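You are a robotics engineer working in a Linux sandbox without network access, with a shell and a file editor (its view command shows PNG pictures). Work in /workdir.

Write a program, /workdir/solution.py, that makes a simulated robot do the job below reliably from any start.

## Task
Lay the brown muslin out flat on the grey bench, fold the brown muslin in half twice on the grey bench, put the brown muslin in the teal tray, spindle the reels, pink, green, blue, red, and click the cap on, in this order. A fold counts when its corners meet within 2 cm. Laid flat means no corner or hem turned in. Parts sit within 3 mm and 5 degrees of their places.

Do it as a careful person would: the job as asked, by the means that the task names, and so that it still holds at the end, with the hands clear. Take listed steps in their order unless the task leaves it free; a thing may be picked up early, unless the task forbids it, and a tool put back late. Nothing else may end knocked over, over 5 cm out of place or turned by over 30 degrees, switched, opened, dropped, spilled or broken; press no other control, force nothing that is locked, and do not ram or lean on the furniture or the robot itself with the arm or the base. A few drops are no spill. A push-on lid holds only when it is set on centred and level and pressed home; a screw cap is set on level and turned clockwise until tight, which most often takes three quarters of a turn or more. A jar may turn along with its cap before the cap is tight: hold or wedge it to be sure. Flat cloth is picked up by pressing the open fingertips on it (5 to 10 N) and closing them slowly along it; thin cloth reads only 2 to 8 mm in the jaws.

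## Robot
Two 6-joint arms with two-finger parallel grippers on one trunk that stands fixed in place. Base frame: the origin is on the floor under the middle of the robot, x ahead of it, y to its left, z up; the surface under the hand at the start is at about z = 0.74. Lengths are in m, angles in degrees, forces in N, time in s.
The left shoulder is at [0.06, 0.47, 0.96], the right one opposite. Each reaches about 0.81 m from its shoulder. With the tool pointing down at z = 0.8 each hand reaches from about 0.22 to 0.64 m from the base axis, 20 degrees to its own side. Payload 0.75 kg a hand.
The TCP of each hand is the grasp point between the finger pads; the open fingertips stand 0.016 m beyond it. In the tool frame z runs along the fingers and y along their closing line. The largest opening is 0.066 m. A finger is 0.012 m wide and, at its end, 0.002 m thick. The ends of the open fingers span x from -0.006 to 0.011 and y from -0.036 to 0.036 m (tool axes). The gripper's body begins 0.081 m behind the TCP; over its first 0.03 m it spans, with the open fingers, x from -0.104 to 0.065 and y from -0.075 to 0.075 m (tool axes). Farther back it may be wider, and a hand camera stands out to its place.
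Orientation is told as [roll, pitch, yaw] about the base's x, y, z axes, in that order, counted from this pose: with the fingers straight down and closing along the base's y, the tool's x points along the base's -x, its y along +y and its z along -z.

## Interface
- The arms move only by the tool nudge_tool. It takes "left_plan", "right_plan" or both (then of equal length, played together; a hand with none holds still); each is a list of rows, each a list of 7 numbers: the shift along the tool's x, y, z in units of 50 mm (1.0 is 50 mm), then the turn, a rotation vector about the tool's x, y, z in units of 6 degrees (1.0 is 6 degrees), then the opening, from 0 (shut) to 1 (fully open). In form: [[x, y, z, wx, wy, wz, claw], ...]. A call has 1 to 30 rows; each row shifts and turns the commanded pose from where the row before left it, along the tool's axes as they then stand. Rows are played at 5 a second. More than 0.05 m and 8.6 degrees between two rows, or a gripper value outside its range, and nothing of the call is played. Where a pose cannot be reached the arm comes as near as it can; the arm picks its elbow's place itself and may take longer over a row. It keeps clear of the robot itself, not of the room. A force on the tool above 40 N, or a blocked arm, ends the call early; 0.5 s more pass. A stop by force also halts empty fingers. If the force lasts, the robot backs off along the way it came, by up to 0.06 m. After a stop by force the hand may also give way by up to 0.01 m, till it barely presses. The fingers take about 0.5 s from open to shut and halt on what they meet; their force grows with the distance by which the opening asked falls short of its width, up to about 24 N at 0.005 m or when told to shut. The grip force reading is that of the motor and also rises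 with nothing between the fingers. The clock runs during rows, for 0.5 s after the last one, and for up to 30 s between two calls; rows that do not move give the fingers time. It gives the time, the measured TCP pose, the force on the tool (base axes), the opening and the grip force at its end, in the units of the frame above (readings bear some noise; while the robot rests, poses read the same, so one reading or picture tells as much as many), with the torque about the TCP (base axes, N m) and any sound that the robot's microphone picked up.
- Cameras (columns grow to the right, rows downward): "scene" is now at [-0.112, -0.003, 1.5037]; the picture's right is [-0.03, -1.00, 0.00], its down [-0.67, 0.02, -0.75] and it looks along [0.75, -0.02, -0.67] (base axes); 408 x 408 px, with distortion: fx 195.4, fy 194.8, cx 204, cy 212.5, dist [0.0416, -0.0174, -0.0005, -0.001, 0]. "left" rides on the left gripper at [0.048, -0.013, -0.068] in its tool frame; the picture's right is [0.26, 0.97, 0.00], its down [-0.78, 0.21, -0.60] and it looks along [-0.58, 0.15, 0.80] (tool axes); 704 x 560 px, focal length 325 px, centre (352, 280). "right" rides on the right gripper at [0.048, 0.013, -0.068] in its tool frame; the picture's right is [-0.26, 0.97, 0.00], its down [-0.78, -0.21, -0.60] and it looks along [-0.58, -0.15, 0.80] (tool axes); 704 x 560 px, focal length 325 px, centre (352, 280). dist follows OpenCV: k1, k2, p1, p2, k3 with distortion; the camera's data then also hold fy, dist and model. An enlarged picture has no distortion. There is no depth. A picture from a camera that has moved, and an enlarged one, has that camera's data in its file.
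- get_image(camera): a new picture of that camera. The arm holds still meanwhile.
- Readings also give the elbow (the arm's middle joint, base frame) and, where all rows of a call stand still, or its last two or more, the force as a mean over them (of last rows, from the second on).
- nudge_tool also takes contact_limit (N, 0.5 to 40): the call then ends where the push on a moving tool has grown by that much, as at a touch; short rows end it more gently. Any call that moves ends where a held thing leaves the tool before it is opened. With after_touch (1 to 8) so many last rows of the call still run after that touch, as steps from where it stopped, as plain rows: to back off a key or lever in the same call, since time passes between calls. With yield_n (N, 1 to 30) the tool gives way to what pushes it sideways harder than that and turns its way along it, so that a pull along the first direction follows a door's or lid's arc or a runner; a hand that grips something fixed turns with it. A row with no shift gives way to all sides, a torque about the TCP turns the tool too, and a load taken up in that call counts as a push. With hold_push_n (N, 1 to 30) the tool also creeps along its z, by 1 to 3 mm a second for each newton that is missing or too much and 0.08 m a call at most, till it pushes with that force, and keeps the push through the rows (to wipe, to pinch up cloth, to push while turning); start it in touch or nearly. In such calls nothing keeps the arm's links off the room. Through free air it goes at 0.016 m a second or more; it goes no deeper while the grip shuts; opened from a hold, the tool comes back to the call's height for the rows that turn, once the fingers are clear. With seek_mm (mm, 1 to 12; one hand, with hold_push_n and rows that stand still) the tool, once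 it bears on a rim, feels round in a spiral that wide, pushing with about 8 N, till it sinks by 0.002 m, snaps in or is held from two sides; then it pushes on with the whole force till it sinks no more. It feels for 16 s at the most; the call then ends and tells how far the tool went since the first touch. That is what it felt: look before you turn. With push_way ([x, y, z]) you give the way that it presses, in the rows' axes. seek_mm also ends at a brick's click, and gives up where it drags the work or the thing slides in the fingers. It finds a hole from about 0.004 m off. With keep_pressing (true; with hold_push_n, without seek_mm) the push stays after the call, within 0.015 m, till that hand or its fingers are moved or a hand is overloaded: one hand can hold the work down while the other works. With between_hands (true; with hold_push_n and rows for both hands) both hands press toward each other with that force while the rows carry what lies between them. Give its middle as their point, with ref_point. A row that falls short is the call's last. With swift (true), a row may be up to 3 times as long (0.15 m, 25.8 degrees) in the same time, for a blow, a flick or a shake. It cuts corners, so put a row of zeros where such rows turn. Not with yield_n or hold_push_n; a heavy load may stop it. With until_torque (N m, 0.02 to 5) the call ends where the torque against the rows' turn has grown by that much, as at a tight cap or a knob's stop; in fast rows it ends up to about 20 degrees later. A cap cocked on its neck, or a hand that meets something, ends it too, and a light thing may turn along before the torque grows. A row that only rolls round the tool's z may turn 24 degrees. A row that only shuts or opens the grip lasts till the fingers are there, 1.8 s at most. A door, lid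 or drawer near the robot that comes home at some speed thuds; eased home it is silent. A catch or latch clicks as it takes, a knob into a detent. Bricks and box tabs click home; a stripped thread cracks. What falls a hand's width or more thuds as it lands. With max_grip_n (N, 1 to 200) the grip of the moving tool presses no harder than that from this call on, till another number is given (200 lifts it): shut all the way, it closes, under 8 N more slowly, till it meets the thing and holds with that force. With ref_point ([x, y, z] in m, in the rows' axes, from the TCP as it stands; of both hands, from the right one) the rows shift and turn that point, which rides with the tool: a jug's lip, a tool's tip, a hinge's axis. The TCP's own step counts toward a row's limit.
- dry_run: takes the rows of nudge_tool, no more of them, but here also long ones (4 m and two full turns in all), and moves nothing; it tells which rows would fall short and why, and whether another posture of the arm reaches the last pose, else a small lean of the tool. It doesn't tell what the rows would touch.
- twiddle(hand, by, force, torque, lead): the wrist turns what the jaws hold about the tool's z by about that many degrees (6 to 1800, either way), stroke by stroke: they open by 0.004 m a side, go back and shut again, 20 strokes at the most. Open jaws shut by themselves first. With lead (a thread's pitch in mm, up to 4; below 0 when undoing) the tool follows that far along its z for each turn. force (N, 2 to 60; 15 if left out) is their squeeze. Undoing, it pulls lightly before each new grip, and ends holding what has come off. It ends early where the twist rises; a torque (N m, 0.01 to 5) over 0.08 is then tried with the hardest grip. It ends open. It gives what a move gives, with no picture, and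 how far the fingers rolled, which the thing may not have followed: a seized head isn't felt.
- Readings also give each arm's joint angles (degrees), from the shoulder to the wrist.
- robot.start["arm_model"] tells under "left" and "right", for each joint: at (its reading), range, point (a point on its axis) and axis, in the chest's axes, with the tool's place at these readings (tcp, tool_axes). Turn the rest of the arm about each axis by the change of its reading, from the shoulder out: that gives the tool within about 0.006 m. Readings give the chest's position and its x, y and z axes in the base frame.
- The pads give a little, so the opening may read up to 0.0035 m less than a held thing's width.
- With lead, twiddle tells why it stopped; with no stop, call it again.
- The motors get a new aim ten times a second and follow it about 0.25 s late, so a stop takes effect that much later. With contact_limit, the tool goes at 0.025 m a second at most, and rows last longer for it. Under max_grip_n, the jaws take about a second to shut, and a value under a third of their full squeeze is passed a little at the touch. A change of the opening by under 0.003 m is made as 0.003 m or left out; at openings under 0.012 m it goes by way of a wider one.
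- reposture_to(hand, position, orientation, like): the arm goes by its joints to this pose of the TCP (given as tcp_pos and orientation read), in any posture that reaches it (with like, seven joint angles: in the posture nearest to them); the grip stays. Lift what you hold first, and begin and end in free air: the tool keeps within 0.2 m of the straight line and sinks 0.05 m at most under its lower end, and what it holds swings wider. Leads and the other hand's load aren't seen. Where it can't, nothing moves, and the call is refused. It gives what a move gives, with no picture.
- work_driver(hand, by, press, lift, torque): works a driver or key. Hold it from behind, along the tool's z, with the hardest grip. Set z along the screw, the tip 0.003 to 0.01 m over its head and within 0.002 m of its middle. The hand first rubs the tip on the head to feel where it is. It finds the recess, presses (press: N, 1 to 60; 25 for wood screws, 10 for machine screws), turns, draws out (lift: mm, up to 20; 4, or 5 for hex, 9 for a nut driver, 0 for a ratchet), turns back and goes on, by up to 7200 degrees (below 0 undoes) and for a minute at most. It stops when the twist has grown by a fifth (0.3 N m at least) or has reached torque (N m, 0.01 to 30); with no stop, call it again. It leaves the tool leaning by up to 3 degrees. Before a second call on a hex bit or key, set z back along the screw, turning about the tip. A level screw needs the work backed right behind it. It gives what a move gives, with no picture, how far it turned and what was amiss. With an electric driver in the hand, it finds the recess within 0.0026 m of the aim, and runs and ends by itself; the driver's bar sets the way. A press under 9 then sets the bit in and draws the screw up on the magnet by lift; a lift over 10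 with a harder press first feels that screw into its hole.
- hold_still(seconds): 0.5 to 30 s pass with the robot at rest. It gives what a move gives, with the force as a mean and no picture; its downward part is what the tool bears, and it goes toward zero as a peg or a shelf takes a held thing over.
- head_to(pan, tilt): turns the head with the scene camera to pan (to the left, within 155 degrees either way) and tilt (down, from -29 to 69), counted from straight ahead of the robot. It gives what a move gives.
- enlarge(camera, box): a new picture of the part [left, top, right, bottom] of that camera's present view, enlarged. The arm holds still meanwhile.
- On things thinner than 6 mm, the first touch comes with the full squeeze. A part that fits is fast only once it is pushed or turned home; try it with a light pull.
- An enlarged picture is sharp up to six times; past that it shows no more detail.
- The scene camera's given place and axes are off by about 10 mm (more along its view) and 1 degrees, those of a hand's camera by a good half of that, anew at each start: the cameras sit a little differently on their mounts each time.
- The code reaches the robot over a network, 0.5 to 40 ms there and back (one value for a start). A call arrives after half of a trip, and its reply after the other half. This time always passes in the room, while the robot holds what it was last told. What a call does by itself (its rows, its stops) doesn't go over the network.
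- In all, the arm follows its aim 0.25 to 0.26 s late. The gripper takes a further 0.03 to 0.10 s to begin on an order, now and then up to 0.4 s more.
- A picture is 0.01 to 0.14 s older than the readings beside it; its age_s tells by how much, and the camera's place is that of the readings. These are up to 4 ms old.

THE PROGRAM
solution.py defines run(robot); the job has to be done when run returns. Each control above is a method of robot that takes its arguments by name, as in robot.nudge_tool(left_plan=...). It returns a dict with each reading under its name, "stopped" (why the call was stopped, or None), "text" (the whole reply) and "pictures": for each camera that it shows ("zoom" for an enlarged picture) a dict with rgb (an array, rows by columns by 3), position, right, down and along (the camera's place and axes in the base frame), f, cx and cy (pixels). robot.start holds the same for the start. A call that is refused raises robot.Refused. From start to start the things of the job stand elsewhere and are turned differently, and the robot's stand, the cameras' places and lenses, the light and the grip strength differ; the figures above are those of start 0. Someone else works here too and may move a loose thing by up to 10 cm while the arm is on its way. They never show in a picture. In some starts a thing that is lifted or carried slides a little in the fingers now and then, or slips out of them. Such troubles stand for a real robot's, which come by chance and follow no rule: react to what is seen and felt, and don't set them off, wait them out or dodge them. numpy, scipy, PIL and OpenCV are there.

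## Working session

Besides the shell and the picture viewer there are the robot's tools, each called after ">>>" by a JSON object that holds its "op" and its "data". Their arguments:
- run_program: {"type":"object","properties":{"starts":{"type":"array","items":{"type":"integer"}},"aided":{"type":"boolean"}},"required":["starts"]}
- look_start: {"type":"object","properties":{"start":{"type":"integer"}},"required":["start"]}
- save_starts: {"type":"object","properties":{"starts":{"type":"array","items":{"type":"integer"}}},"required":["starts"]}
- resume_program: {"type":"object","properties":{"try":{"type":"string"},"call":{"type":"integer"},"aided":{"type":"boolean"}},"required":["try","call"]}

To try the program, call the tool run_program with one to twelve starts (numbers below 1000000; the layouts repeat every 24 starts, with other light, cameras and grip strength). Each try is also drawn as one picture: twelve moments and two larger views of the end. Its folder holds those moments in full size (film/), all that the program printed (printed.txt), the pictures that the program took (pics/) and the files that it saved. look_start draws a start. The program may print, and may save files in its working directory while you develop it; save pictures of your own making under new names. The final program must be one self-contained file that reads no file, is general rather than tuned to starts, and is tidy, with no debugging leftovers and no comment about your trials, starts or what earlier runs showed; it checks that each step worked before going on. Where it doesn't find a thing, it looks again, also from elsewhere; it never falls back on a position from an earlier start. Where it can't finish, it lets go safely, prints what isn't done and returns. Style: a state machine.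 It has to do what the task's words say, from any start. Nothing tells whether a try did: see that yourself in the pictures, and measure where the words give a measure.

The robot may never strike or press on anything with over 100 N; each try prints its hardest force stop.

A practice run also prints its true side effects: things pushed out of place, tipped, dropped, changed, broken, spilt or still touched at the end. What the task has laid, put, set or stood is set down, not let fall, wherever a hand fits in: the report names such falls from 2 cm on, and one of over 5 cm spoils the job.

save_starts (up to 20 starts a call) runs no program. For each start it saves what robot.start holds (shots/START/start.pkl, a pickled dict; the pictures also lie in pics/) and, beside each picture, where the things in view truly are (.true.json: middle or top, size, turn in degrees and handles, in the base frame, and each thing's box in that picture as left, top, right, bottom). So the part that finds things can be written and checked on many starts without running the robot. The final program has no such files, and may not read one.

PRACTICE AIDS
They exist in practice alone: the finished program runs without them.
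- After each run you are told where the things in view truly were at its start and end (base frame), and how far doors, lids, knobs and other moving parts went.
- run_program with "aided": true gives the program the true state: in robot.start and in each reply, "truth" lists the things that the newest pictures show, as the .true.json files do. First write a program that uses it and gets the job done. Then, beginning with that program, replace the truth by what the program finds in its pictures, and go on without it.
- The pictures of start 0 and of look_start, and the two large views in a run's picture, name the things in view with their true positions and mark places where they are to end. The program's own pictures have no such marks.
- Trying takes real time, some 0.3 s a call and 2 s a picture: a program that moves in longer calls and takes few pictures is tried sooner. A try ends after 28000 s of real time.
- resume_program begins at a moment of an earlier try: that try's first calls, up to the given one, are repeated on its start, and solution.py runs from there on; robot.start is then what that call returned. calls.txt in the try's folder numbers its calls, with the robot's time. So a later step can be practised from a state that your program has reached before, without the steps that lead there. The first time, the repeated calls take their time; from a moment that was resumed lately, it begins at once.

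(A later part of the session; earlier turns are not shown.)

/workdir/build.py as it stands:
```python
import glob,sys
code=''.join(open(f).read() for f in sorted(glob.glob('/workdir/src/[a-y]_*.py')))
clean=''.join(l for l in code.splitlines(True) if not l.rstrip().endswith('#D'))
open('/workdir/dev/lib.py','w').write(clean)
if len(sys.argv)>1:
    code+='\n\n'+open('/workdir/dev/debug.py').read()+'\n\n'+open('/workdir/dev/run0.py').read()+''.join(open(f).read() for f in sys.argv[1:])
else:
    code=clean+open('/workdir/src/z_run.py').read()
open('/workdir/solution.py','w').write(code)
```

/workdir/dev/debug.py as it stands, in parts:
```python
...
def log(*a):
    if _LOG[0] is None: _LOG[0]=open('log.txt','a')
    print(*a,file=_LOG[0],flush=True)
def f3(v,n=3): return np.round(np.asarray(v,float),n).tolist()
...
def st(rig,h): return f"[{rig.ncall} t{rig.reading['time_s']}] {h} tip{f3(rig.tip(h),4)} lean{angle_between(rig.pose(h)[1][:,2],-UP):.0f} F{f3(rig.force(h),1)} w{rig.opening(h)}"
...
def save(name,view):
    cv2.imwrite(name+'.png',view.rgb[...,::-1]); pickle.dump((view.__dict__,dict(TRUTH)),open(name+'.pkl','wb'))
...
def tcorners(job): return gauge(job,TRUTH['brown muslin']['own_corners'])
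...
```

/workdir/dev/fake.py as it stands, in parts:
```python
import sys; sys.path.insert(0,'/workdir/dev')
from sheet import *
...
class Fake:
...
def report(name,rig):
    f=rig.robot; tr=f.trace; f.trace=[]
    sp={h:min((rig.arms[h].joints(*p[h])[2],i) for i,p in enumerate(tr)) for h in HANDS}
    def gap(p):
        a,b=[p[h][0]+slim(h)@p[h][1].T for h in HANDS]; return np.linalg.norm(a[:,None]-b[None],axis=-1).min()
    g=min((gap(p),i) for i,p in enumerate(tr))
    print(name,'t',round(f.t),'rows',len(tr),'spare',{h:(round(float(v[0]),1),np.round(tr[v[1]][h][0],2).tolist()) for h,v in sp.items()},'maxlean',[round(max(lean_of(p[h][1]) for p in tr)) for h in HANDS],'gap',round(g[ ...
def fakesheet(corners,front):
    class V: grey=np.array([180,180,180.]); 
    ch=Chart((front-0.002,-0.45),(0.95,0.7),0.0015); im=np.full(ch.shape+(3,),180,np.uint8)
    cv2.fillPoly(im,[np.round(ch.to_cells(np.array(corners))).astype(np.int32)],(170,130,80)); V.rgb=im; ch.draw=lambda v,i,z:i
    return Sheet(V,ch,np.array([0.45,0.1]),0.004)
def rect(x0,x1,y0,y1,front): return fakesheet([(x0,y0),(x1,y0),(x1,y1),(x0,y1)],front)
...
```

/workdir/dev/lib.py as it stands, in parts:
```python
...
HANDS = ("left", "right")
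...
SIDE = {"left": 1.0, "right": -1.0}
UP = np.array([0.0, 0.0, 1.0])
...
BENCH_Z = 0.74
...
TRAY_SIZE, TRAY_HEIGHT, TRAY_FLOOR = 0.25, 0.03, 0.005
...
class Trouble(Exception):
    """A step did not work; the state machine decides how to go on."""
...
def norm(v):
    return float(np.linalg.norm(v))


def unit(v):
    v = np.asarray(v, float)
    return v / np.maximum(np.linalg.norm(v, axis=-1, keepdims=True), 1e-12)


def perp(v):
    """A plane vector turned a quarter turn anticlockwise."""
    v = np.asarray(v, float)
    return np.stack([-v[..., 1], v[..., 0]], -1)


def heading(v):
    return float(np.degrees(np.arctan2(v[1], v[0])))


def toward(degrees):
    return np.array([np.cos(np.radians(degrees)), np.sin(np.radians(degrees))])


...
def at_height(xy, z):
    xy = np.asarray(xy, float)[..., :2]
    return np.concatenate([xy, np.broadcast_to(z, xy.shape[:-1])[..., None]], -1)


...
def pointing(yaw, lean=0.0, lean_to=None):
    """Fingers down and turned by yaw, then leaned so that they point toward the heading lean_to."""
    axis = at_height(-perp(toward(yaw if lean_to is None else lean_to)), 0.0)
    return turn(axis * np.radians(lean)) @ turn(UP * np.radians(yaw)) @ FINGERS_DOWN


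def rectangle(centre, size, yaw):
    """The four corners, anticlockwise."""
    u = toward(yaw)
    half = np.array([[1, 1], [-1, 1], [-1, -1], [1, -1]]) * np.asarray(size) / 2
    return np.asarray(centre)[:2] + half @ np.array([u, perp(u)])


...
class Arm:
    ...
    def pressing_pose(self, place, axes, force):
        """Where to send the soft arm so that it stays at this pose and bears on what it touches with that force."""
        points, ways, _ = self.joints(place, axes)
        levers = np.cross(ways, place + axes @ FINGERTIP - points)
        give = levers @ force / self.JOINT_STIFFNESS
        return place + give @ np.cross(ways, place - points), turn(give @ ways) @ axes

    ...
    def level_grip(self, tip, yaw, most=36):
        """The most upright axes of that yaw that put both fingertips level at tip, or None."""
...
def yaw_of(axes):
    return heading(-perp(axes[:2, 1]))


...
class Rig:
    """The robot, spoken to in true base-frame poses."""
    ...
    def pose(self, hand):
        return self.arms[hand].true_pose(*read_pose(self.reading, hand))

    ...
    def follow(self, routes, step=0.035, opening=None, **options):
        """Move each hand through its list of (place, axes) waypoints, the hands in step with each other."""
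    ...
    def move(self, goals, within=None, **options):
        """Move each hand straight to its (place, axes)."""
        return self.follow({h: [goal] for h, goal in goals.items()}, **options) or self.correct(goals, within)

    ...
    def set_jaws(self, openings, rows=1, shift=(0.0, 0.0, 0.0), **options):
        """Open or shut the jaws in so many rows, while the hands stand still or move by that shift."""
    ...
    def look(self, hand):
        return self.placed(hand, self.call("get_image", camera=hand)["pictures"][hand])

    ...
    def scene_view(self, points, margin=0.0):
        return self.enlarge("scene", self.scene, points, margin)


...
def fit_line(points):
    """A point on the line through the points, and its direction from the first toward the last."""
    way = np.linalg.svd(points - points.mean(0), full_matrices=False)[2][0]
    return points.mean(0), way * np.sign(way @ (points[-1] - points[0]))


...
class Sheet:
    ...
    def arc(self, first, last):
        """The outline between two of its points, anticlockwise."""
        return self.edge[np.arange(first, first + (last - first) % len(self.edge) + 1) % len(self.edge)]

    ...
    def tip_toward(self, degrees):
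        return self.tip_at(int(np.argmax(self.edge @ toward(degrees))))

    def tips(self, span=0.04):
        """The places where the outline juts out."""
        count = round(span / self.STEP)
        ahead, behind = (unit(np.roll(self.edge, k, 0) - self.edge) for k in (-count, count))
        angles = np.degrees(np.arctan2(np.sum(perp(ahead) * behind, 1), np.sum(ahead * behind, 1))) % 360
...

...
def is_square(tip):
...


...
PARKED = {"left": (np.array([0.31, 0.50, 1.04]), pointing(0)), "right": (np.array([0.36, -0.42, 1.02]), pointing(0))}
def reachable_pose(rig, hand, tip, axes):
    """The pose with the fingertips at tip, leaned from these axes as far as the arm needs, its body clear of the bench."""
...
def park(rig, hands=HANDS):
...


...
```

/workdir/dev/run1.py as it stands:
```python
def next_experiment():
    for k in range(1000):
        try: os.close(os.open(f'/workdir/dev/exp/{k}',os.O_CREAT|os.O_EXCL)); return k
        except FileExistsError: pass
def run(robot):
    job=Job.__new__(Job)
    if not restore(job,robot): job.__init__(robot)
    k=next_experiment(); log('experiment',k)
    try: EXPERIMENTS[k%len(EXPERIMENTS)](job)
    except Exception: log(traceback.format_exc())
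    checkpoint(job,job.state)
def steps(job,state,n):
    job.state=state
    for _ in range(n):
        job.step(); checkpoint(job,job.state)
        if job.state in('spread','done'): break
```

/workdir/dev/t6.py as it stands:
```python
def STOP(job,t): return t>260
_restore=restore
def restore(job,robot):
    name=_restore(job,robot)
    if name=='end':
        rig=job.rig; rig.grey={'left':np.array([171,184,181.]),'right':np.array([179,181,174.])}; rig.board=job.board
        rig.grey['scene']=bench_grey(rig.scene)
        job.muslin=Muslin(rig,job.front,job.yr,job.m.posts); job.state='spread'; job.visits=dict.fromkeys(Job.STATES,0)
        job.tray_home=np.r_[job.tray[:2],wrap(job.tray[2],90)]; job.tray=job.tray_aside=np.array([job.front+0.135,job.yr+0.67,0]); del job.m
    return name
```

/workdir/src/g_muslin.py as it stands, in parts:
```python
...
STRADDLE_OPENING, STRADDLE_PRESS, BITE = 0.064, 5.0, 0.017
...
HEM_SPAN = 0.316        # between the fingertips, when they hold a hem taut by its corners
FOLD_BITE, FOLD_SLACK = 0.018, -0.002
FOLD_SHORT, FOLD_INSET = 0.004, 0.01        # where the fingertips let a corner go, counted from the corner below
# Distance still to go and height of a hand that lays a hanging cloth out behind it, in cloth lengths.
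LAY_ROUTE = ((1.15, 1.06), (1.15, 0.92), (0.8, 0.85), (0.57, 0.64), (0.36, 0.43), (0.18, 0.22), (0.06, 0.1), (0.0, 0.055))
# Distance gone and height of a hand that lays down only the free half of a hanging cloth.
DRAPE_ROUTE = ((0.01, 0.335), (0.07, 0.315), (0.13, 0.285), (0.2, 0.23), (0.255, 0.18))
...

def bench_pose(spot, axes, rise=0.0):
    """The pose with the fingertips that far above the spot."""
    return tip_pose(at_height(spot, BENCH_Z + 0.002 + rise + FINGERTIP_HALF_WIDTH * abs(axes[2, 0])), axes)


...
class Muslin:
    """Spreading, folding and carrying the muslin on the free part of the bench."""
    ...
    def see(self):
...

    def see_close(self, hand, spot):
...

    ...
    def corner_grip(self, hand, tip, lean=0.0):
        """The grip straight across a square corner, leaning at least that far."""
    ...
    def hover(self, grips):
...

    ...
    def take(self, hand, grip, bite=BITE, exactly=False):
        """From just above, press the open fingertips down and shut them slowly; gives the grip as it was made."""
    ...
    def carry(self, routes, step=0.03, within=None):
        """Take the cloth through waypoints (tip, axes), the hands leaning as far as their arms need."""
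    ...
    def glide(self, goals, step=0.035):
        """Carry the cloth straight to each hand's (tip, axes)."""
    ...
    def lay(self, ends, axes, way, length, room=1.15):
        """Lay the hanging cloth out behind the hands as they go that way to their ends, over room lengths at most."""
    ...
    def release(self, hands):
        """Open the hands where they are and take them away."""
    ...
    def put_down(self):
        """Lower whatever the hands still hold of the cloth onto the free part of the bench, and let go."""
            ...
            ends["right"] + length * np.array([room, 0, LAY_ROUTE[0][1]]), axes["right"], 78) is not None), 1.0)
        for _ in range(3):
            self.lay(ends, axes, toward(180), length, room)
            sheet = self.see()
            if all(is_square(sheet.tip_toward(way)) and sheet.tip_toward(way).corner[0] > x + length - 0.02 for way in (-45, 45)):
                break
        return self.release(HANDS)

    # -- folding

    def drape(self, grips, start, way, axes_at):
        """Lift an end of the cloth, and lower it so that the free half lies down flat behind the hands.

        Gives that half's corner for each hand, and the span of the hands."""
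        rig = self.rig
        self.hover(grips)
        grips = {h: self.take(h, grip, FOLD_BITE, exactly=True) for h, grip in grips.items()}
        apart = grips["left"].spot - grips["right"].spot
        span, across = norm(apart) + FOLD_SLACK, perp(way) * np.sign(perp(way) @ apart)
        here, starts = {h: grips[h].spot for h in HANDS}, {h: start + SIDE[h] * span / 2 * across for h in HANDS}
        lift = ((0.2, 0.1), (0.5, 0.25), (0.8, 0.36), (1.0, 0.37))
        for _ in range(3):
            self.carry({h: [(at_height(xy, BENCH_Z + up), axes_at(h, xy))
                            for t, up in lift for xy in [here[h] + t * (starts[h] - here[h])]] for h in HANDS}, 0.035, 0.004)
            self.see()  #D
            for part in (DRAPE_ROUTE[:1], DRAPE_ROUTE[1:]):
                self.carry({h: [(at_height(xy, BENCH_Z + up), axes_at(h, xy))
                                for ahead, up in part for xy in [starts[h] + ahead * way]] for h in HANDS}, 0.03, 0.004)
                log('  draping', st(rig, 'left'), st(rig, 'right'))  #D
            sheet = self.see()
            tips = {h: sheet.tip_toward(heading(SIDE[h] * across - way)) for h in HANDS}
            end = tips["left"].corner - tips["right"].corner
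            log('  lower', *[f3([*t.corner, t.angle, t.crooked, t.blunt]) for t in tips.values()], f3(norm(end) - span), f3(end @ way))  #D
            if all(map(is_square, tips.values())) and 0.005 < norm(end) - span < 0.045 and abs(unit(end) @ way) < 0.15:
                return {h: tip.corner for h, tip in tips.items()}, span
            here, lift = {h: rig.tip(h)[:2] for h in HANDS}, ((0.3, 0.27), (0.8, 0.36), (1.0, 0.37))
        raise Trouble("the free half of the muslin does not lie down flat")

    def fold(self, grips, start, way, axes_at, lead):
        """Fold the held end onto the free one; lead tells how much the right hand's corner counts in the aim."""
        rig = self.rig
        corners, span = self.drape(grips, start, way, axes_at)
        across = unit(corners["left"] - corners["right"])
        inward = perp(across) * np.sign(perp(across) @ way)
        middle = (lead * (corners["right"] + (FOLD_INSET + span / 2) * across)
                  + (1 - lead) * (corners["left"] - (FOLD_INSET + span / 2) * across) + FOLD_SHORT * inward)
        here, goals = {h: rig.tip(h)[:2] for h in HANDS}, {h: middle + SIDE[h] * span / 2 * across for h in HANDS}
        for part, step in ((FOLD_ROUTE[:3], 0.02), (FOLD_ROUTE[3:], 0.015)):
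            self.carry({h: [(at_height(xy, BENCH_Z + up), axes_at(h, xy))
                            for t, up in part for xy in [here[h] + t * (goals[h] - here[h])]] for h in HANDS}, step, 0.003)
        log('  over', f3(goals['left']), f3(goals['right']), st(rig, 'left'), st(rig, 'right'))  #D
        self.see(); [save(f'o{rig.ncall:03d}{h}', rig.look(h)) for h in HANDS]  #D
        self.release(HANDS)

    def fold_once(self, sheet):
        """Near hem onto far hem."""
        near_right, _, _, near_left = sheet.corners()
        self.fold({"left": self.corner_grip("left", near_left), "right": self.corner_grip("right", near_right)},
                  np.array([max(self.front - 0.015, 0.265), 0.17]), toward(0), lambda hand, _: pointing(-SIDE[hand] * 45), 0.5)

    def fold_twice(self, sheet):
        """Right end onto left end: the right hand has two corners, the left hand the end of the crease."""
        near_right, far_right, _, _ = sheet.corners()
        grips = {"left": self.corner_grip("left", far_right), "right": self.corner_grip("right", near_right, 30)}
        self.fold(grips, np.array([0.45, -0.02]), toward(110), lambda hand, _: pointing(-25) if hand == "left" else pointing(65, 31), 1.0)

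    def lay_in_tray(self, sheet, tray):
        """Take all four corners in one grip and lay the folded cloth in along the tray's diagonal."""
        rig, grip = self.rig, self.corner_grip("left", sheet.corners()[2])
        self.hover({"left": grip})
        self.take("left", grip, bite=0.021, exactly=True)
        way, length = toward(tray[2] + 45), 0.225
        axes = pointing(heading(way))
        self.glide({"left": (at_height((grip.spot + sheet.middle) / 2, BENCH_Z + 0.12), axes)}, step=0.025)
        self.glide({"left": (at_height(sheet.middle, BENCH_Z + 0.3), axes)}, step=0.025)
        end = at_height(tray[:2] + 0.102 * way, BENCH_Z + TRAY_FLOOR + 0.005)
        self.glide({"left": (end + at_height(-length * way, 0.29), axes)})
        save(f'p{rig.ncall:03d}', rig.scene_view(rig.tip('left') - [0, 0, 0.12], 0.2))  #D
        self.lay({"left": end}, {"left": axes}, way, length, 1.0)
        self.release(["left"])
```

View /workdir/view/a.png

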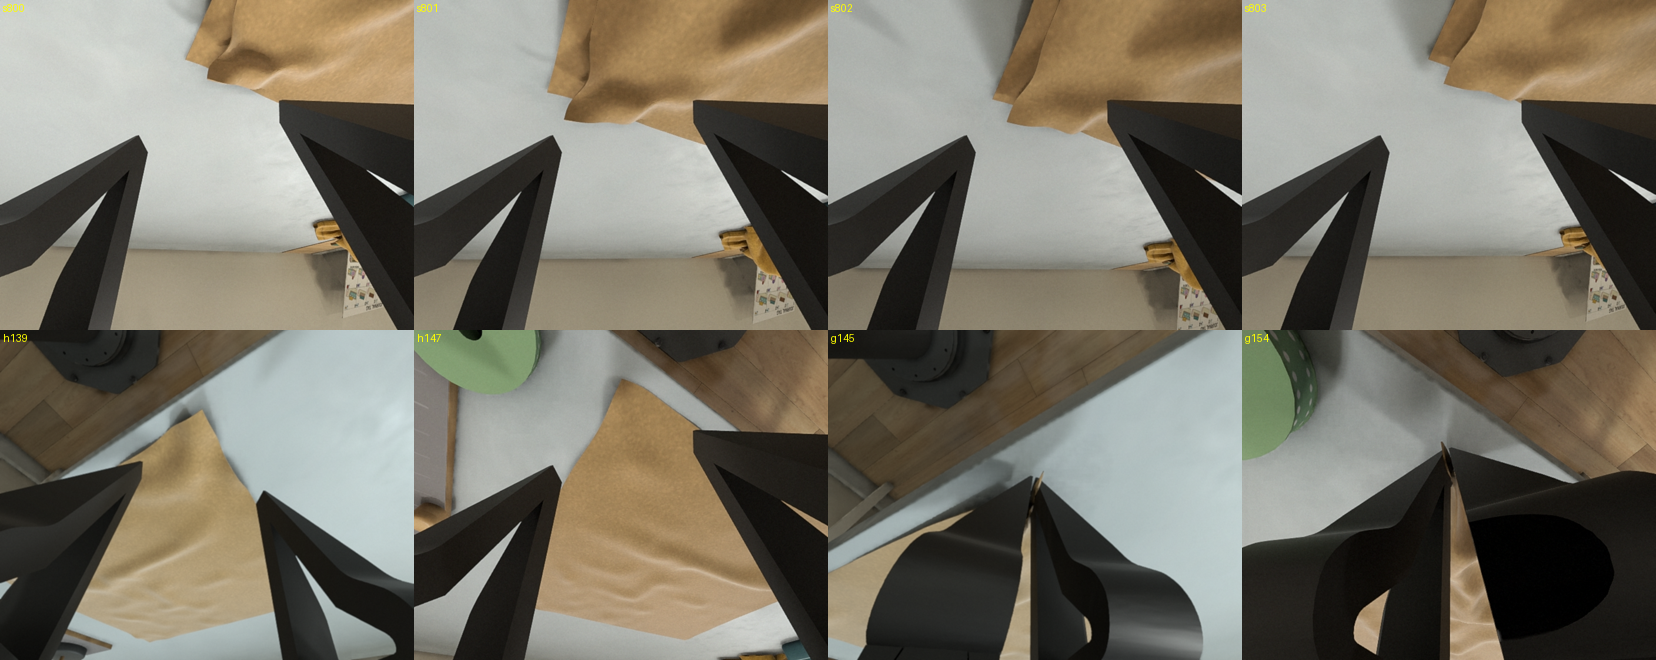

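```bash
cd /workdir; python - <<'E'
s=open('src/g_muslin.py').read()
a=s.index("    # -- folding")
s=s[:a]+'''    # -- folding

    def pat(self, corners, inward, axes):
        """Press raised corners flat with the shut fingertips, working outward along their diagonals."""
        rig = self.rig
        for back in (0.036, 0.023, 0.011):
            poses = {h: [bench_pose(corner + back * inward[h], axes[h], rise) for rise in (0.035, 0.012, 0.002)]
                     for h, corner in corners.items()}
            rig.follow({h: p[:1] for h, p in poses.items()}, opening={h: 0.0 for h in poses})
            rig.follow({h: p[1:2] for h, p in poses.items()}, step=0.02)
            rig.follow({h: [p[2], rig.arms[h].pressing_pose(*p[2], -PAT_PRESS * UP)] for h, p in poses.items()}, 0.008, pressing=True)
            log('  pat', *[st(rig, h) for h in poses])  #D
            rig.follow({h: p[::-2] for h, p in poses.items()}, step=0.025)

    def carry_along(self, starts, ends, route, axes, step, within=None):
        """Carry the cloth from starts toward ends through a route of (share of the way, height)."""
        self.carry({h: [(at_height(starts[h] + t * (ends[h] - starts[h]), BENCH_Z + up), axes[h]) for t, up in route]
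                    for h in starts}, step, within)

    def tips_now(self):
        return {h: self.rig.tip(h)[:2] for h in HANDS}

    def fold_once(self, sheet):
        """Lift the near hem, and lay it over so that its corners spring onto the far ones."""
        rig = self.rig
        near_right, far_right, far_left, near_left = sheet.corners()
        grips = {"left": self.corner_grip("left", near_left), "right": self.corner_grip("right", near_right)}
        self.hover(grips)
        for hand, grip in grips.items():
            self.take(hand, grip, FOLD_BITE, exactly=True)
        axes = {h: pointing(-SIDE[h] * 45) for h in HANDS}
        lifted = {h: FLIP_FROM + (0.0, SIDE[h] * FLIP_SPAN / 2) for h in HANDS}
        self.carry_along(self.tips_now(), lifted, ((0.5, 0.08), (1.0, 0.2)), axes, 0.025, 0.005)

        lower = self.see()
        left = self.corner_near(lower, lifted["left"] + (0.205, 0.018), 0.06)
        hem = lower.arc(left.index - round(0.22 / lower.STEP), left.index - round(0.02 / lower.STEP))[::-1]
        across = -fit_line(hem[np.abs(hem[:, 0] - left.corner[0]) < 0.035])[1]
        way, half = -perp(across), norm(far_left.corner - far_right.corner) / 2
        middle = left.corner - half * across
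        goals = {h: middle - SPRING * way + SIDE[h] * FLIP_SPAN / 2 * across for h in HANDS}
        log('  lower', f3(left.corner), f3(middle - half * across))  #D
        self.carry_along(self.tips_now(), goals, FLIP_ROUTE, axes, 0.018, 0.003)
        self.see()  #D
        outward = {h: unit(way + SIDE[h] * across) for h in HANDS}
        rig.set_jaws({h: 0.04 for h in HANDS}, rows=2)
        corners = {h: middle + SIDE[h] * (half - 0.005) * across for h in HANDS}
        axes = {h: rig.arms[h].level_grip(at_height(corners[h], BENCH_Z), yaw_of(axes[h])) for h in HANDS}
        rig.follow({h: [bench_pose(rig.tip(h)[:2] + 0.035 * outward[h], axes[h], up) for up in (0.016, 0.05)] for h in HANDS}, 0.014)
        [save(f'o{rig.ncall:03d}{h}', rig.look(h)) for h in HANDS]; log('     true', f3(tcorners(rig)))  #D
        self.pat(corners, {h: -outward[h] for h in HANDS}, axes)
        rig.move({h: bench_pose(corners[h] + 0.01 * way, axes[h], 0.08) for h in HANDS}, opening={h: STRADDLE_OPENING for h in HANDS})
        [save(f'v{rig.ncall:03d}{h}', rig.look(h)) for h in HANDS]  #D
        park(rig)

    def fold_twice(self, sheet):
        """Hang the strip by its right end, lay its free half down behind the hands, and lay the held half back over it.

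        The left hand has the two corners, the right hand the end of the crease."""
        rig = self.rig
        near_right, far_right, _, _ = sheet.corners()
        grips = {"left": self.corner_grip("left", far_right), "right": self.corner_grip("right", near_right, lean=30)}
        self.hover(grips)
        grips = {h: self.take(h, grip, FOLD_BITE + 0.002, exactly=True) for h, grip in grips.items()}
        span = norm(grips["left"].spot - grips["right"].spot)
        corner, way = self.drape(span, norm(far_right.corner - near_right.corner))
        axes = {"left": pointing(heading(way) - 135), "right": pointing(heading(way) - 45, 31)}
        for route in RETURN_ROUTE:
            held = corner + HELD_INSET[0] * way + HELD_INSET[1] * perp(way)
            self.carry_along(self.tips_now(), {"left": held, "right": held + span * perp(way)}, route, axes, 0.018, 0.003)
            if route is not RETURN_ROUTE[-1]:
                try:
                    corner = self.corner_near(self.see_close("left", corner), corner, 0.025).corner
                except Trouble:
                    log('  corner hidden')  #D
                    pass
            log('  back', f3(corner), st(rig, 'left'), st(rig, 'right')); self.see()  #D
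        rig.set_jaws({h: 0.04 for h in HANDS}, rows=2)
        rig.follow({h: [reachable_pose(rig, h, rig.tip(h) + 0.05 * UP, rig.pose(h)[1])] for h in HANDS}, step=0.02)
        park(rig, ["right"])
        save(f'o{rig.ncall:03d}', rig.look('left')); log('     true', f3(tcorners(rig)))  #D
        self.pat({"left": corner}, {"left": unit(way + perp(way))}, {"left": rig.pose("left")[1]})
        rig.move({"left": bench_pose(corner, rig.pose("left")[1], 0.08)}, opening={"left": STRADDLE_OPENING})  #D
        save(f'v{rig.ncall:03d}', rig.look('left'))  #D
        park(rig)

    def drape(self, span, width):
        """Lay the free half of the hanging strip down flat; gives its two corners' place and the way it runs from there."""
        way = toward(DRAPE_HEADING)
        axes = {"left": pointing(DRAPE_HEADING - 135), "right": pointing(DRAPE_HEADING - 45, 31)}
        starts = {h: DRAPE_FROM - SIDE[h] * span / 2 * perp(way) for h in HANDS}
        ends = {h: starts[h] + DRAPE_LENGTH * way for h in HANDS}
        lift = ((0.2, 0.1), (0.5, 0.25), (0.8, 0.36), (1.0, 0.37))
        for _ in range(4):
            self.carry_along(self.tips_now(), starts, lift, axes, 0.035)
            self.see()  #D
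            for route in DRAPE_ROUTE:
                self.carry_along(starts, ends, route, axes, 0.03, 0.004)
            crease = self.see().tip_toward(DRAPE_HEADING + 140)
            expected = crease.corner + width * toward(heading(crease.inward) - 45)
            try:
                corner = self.corner_near(self.see_close("left", expected), expected, 0.05)
                end = corner.corner - crease.corner
                log('  lower', *[f3([*t.corner, t.angle, t.crooked, t.blunt]) for t in (crease, corner)], f3(norm(end)), heading(end) + 90)  #D
                if is_square(corner) and abs(norm(end) - width) < 0.02 and abs(unit(end) @ way) < 0.2:
                    return corner.corner, perp(unit(end))
            except Trouble:
                log('  no corner', f3(crease.corner), f3(expected))  #D
                pass
            lift = ((0.3, 0.27), (0.8, 0.36), (1.0, 0.37))
        raise Trouble("the free half of the muslin does not lie down flat")

    @staticmethod
    def corner_near(sheet, point, within):
        tip = min(sheet.tips(), key=lambda tip: norm(tip.point - point), default=None)
        if tip is None or norm(tip.point - point) > within:
            raise Trouble("the corner to fold onto is not in sight")
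        return tip

    def lay_in_tray(self, sheet, tray):
        """Take all four corners in one grip and lay the folded cloth in along the tray's diagonal."""
        rig, grip = self.rig, self.corner_grip("left", sheet.tip_toward(DRAPE_HEADING - 135))
        self.hover({"left": grip})
        self.take("left", grip, bite=0.022, exactly=True)
        way, length = toward(tray[2] - 45), 0.225
        axes = pointing(heading(way))
        self.glide({"left": (at_height((grip.spot + sheet.middle) / 2, BENCH_Z + 0.12), grip.axes)}, step=0.025)
        self.glide({"left": (at_height(sheet.middle, BENCH_Z + 0.29), axes)}, step=0.025)
        end = at_height(tray[:2] + 0.102 * way, BENCH_Z + TRAY_FLOOR + 0.005)
        self.glide({"left": (end + at_height(-length * way, 0.29), axes)})
        save(f's{rig.ncall:03d}', rig.scene_view(rig.tip('left') - [0, 0, 0.12], 0.2))  #D
        self.lay({"left": end}, {"left": axes}, way, length, 1.0)
        self.release(["left"])
'''
a=s.index("FOLD_BITE, FOLD_SLACK"); b=s.index("# Distance still to go")
s=s[:a]+'''FOLD_BITE, PAT_PRESS = 0.018, 5.0
'''+s[b:]
a=s.index("# Distance gone and height"); b=s.index("\n\ndef bench_pose")
s=s[:a]+'''# The first fold: where the near hem is lifted to, and the share of the way and height of the hands from there on.
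FLIP_FROM, FLIP_SPAN = np.array([0.268, 0.16]), 0.322
FLIP_ROUTE = ((0.2, 0.148), (0.45, 0.088), (0.7, 0.043), (0.88, 0.025), (1.0, 0.018))
SPRING = 0.059          # folded over and let go, a corner springs that far past the fingertips
# The second fold: where the strip hangs and which way it is laid; the hands' routes out and back, in stages.
DRAPE_FROM, DRAPE_HEADING, DRAPE_LENGTH = np.array([0.455, -0.015]), 108.0, 0.255
DRAPE_ROUTE = (((0.04, 0.335),), ((0.27, 0.315), (0.5, 0.285), (0.78, 0.23), (1.0, 0.18)))
RETURN_ROUTE = (((0.25, 0.16), (0.5, 0.125), (0.72, 0.085)), ((0.7, 0.042), (1.0, 0.019)))
HELD_INSET = (0.011, 0.009)     # the fingertips' place from a corner that they lay down: along the strip and across it
'''+s[b:]
open('src/g_muslin.py','w').write(s)
E
cat > dev/t21.py <<'E'
exec(open('/workdir/dev/t6.py').read()); exec(open('/workdir/dev/run1.py').read())
EXPERIMENTS=[lambda job:steps(job,'fold_once',3)]
E
python build.py dev/t21.py; rm -f dev/exp/*
cat > /tmp/fk.py <<'E'
import sys; sys.path.insert(0,'/workdir/dev')
from fake import *
for front,right in ((0.28,-0.1),(0.23,-0.05)):
    rig=Rig(Fake(14)); rig.move(PARKED); rig.robot.trace=[]
    m=Muslin(rig,front,right,[]); x,y=m.place; m.aim=lambda h,g,b,e:g; m.see_close=lambda h,s:m.see()
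    def go(name,fn,*sheets):
        q=list(sheets); m.see=lambda:q.pop(0) if len(q)>1 else q[0]
        try: fn()
        except Trouble as e: print('TROUBLE',name,e); m.put_down(); park(rig)
        report(name,rig)
    y1=0.16-0.176
    go('fold1',lambda:m.fold_once(rect(x,x+0.352,y,y+0.352,front)),rect(0.3,0.475,y1,y1+0.352,front))
    sq=fakesheet(rectangle(DRAPE_FROM+0.15*toward(108),(0.176,0.174),108),front)
    go('fold2',lambda:m.fold_twice(rect(0.303,0.477,y1,y1+0.352,front)),sq)
    go('stow',lambda:m.lay_in_tray(sq,np.array([front+0.135,right+0.67,0])),sq)
E
OMP_NUM_THREADS=1 python /tmp/fk.py
```

```text
fold1 t 46 rows 141 spare {'left': (6.7, [0.27, 0.32, 0.96]), 'right': (-0.7, [0.49, -0.01, 0.84])} maxlean [1, 18] gap 0.11 88
fold2 t 52 rows 180 spare {'left': (0.1, [0.51, 0.08, 0.77]), 'right': (1.0, [0.3, 0.2, 0.93])} maxlean [45, 40] gap 0.004 77
stow t 28 rows 106 spare {'left': (3.0, [0.5, 0.08, 0.87]), 'right': (9.0, [0.36, -0.42, 1.02])} maxlean [3, 0] gap 0.336 11
fold1 t 47 rows 142 spare {'left': (6.7, [0.27, 0.32, 0.96]), 'right': (-1.1, [0.49, -0.01, 0.84])} maxlean [1, 18] gap 0.11 89
fold2 t 52 rows 180 spare {'left': (1.2, [0.51, 0.08, 0.75]), 'right': (1.0, [0.3, 0.2, 0.93])} maxlean [45, 40] gap 0.004 77
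stow t 28 rows 107 spare {'left': (2.6, [0.5, 0.08, 0.87]), 'right': (9.0, [0.36, -0.42, 1.02])} maxlean [3, 0] gap 0.336 11
```

```bash
cd /workdir && ls && wc -l src/*.py dev/*.py && cat dev/t21.py && cat src/y_job.py
```

```text
build.py
dev
m
pics
runs
shots
show
solution.py
src
start0
view
   292 src/a_geometry.py
   132 src/b_rig.py
   327 src/c_vision.py
   250 src/d_calibration.py
    59 src/e_handling.py
   456 src/g_muslin.py
    88 src/y_job.py
     0 src/z_run.py
   100 dev/base.py
    20 dev/calo.py
    61 dev/debug.py
    55 dev/fake.py
    46 dev/job0.py
    16 dev/kin.py
  1577 dev/lib.py
    15 dev/mont.py
     8 dev/run0.py
    16 dev/run1.py
    21 dev/sheet.py
    66 dev/t1.py
    25 dev/t10.py
    32 dev/t11.py
    34 dev/t12.py
    22 dev/t13.py
    37 dev/t14.py
    31 dev/t15.py
     4 dev/t16.py
    19 dev/t17.py
    12 dev/t18.py
    27 dev/t19.py
    54 dev/t2.py
    10 dev/t20.py
     2 dev/t21.py
    80 dev/t3.py
    92 dev/t4.py
   100 dev/t5.py
    10 dev/t6.py
    16 dev/t7.py
    31 dev/t8.py
    42 dev/t9.py
    25 dev/t_cal.py
  4310 total
exec(open('/workdir/dev/t6.py').read()); exec(open('/workdir/dev/run1.py').read())
EXPERIMENTS=[lambda job:steps(job,'fold_once',3)]


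# ---------------------------------------------------------------- the job

class Job:
    """The state machine. Each state does one step, checks it, and names the state that follows."""

    # State: how often it may be entered, and the state that follows trouble in it.
    STATES = {"survey": (3, "survey"), "move_tray_aside": (4, "move_tray_aside"), "spread": (24, "spread"),
              "fold_once": (8, "spread"), "fold_twice": (8, "spread"), "stow": (6, "spread"),
              "move_tray_back": (4, "move_tray_back")}

    def __init__(self, robot):
        self.rig = Rig(robot)
        self.state, self.visits = "survey", dict.fromkeys(self.STATES, 0)
        self.muslin = self.tray = self.tray_home = self.tray_aside = None

    def step(self):
        state = self.state
        self.visits[state] += 1
        try:
            self.state = getattr(self, state)()
        except Trouble as trouble:
            log('TROUBLE', state, trouble)  #D
            self.state = self.STATES[state][1]
            self.recover()

    def recover(self):
        if self.muslin:
            self.muslin.put_down()
        park(self.rig)

    def survey(self):
        rig = self.rig
        rig.call("head_to", pan=0, tilt=48)
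        rig.move(PARKED, opening={h: FULL_OPENING for h in HANDS})
        rig.scene = View(rig.call("get_image", camera="scene")["pictures"]["scene"])
        survey = Survey(rig)
        survey.take_pictures()
        agreement = survey.solve()
        log(agreement, survey.board, survey.tray, survey.bench)  #D
        rig.scene = rig.scene.moved(rig.scene.place + rig.scene_error[:3], turn(rig.scene_error[3:]) @ rig.scene.axes)
        self.board, self.holes = survey.board, survey.holes
        rig.board = survey.board  #D
        front, right = survey.bench[0], survey.board[1] + 0.17
        self.spindle = guess_spindle(survey.shots[1]["view"], survey.board)
        posts = [(*self.spindle, 0.008, BOARD_Z + SPINDLE_HEIGHT), (*self.spindle, SPINDLE_FOOT_RADIUS, BOARD_Z + 0.013)]
        posts += [(*hole[:2], REEL_RADIUS[name] + 0.003, BOARD_Z + 0.029) for name, hole in survey.holes.items()]
        self.muslin = Muslin(rig, front, right, posts)
        self.tray_home = np.r_[survey.tray[:2], wrap(survey.tray[2], 90)]
        self.tray, self.tray_aside = self.tray_home, np.array([front + 0.135, right + 0.67, 0.0])
        return "move_tray_aside"

    def tray_route(self):
        home, aside = self.tray_home, self.tray_aside
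        return [home, np.array([aside[0] + 0.005, home[1] + 0.03, home[2] / 2]), np.array([aside[0], home[1] + 0.08, 0.0]), aside]

    def move_tray_aside(self):
        slide_tray(self.rig, self.tray, self.tray_route()[1:])
        park(self.rig)
        self.tray = self.tray_aside
        return "spread"

    def spread(self):
        sheet = self.muslin.see()
        if self.muslin.lies_ready(sheet):
            return "fold_once"
        self.muslin.open_further(sheet)
        return "spread"

    def fold_once(self):
        self.muslin.fold_once(self.muslin.see())
        return "fold_twice"

    def fold_twice(self):
        self.muslin.fold_twice(self.muslin.see())
        return "stow"

    def stow(self):
        self.muslin.lay_in_tray(self.muslin.see(), self.tray)
        save('tray1', self.rig.scene_view(at_height(self.tray[:2], BENCH_Z), 0.18)); log('in tray', f3(tcorners(self.rig)))  #D
        return "move_tray_back"

    def move_tray_back(self):
        slide_tray(self.rig, self.tray, self.tray_route()[-2::-1])
        park(self.rig)
        save('tray2', self.rig.scene_view(at_height(self.tray_home[:2], BENCH_Z), 0.18)); log('home', f3(tcorners(self.rig)))  #D
        return "done"
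```

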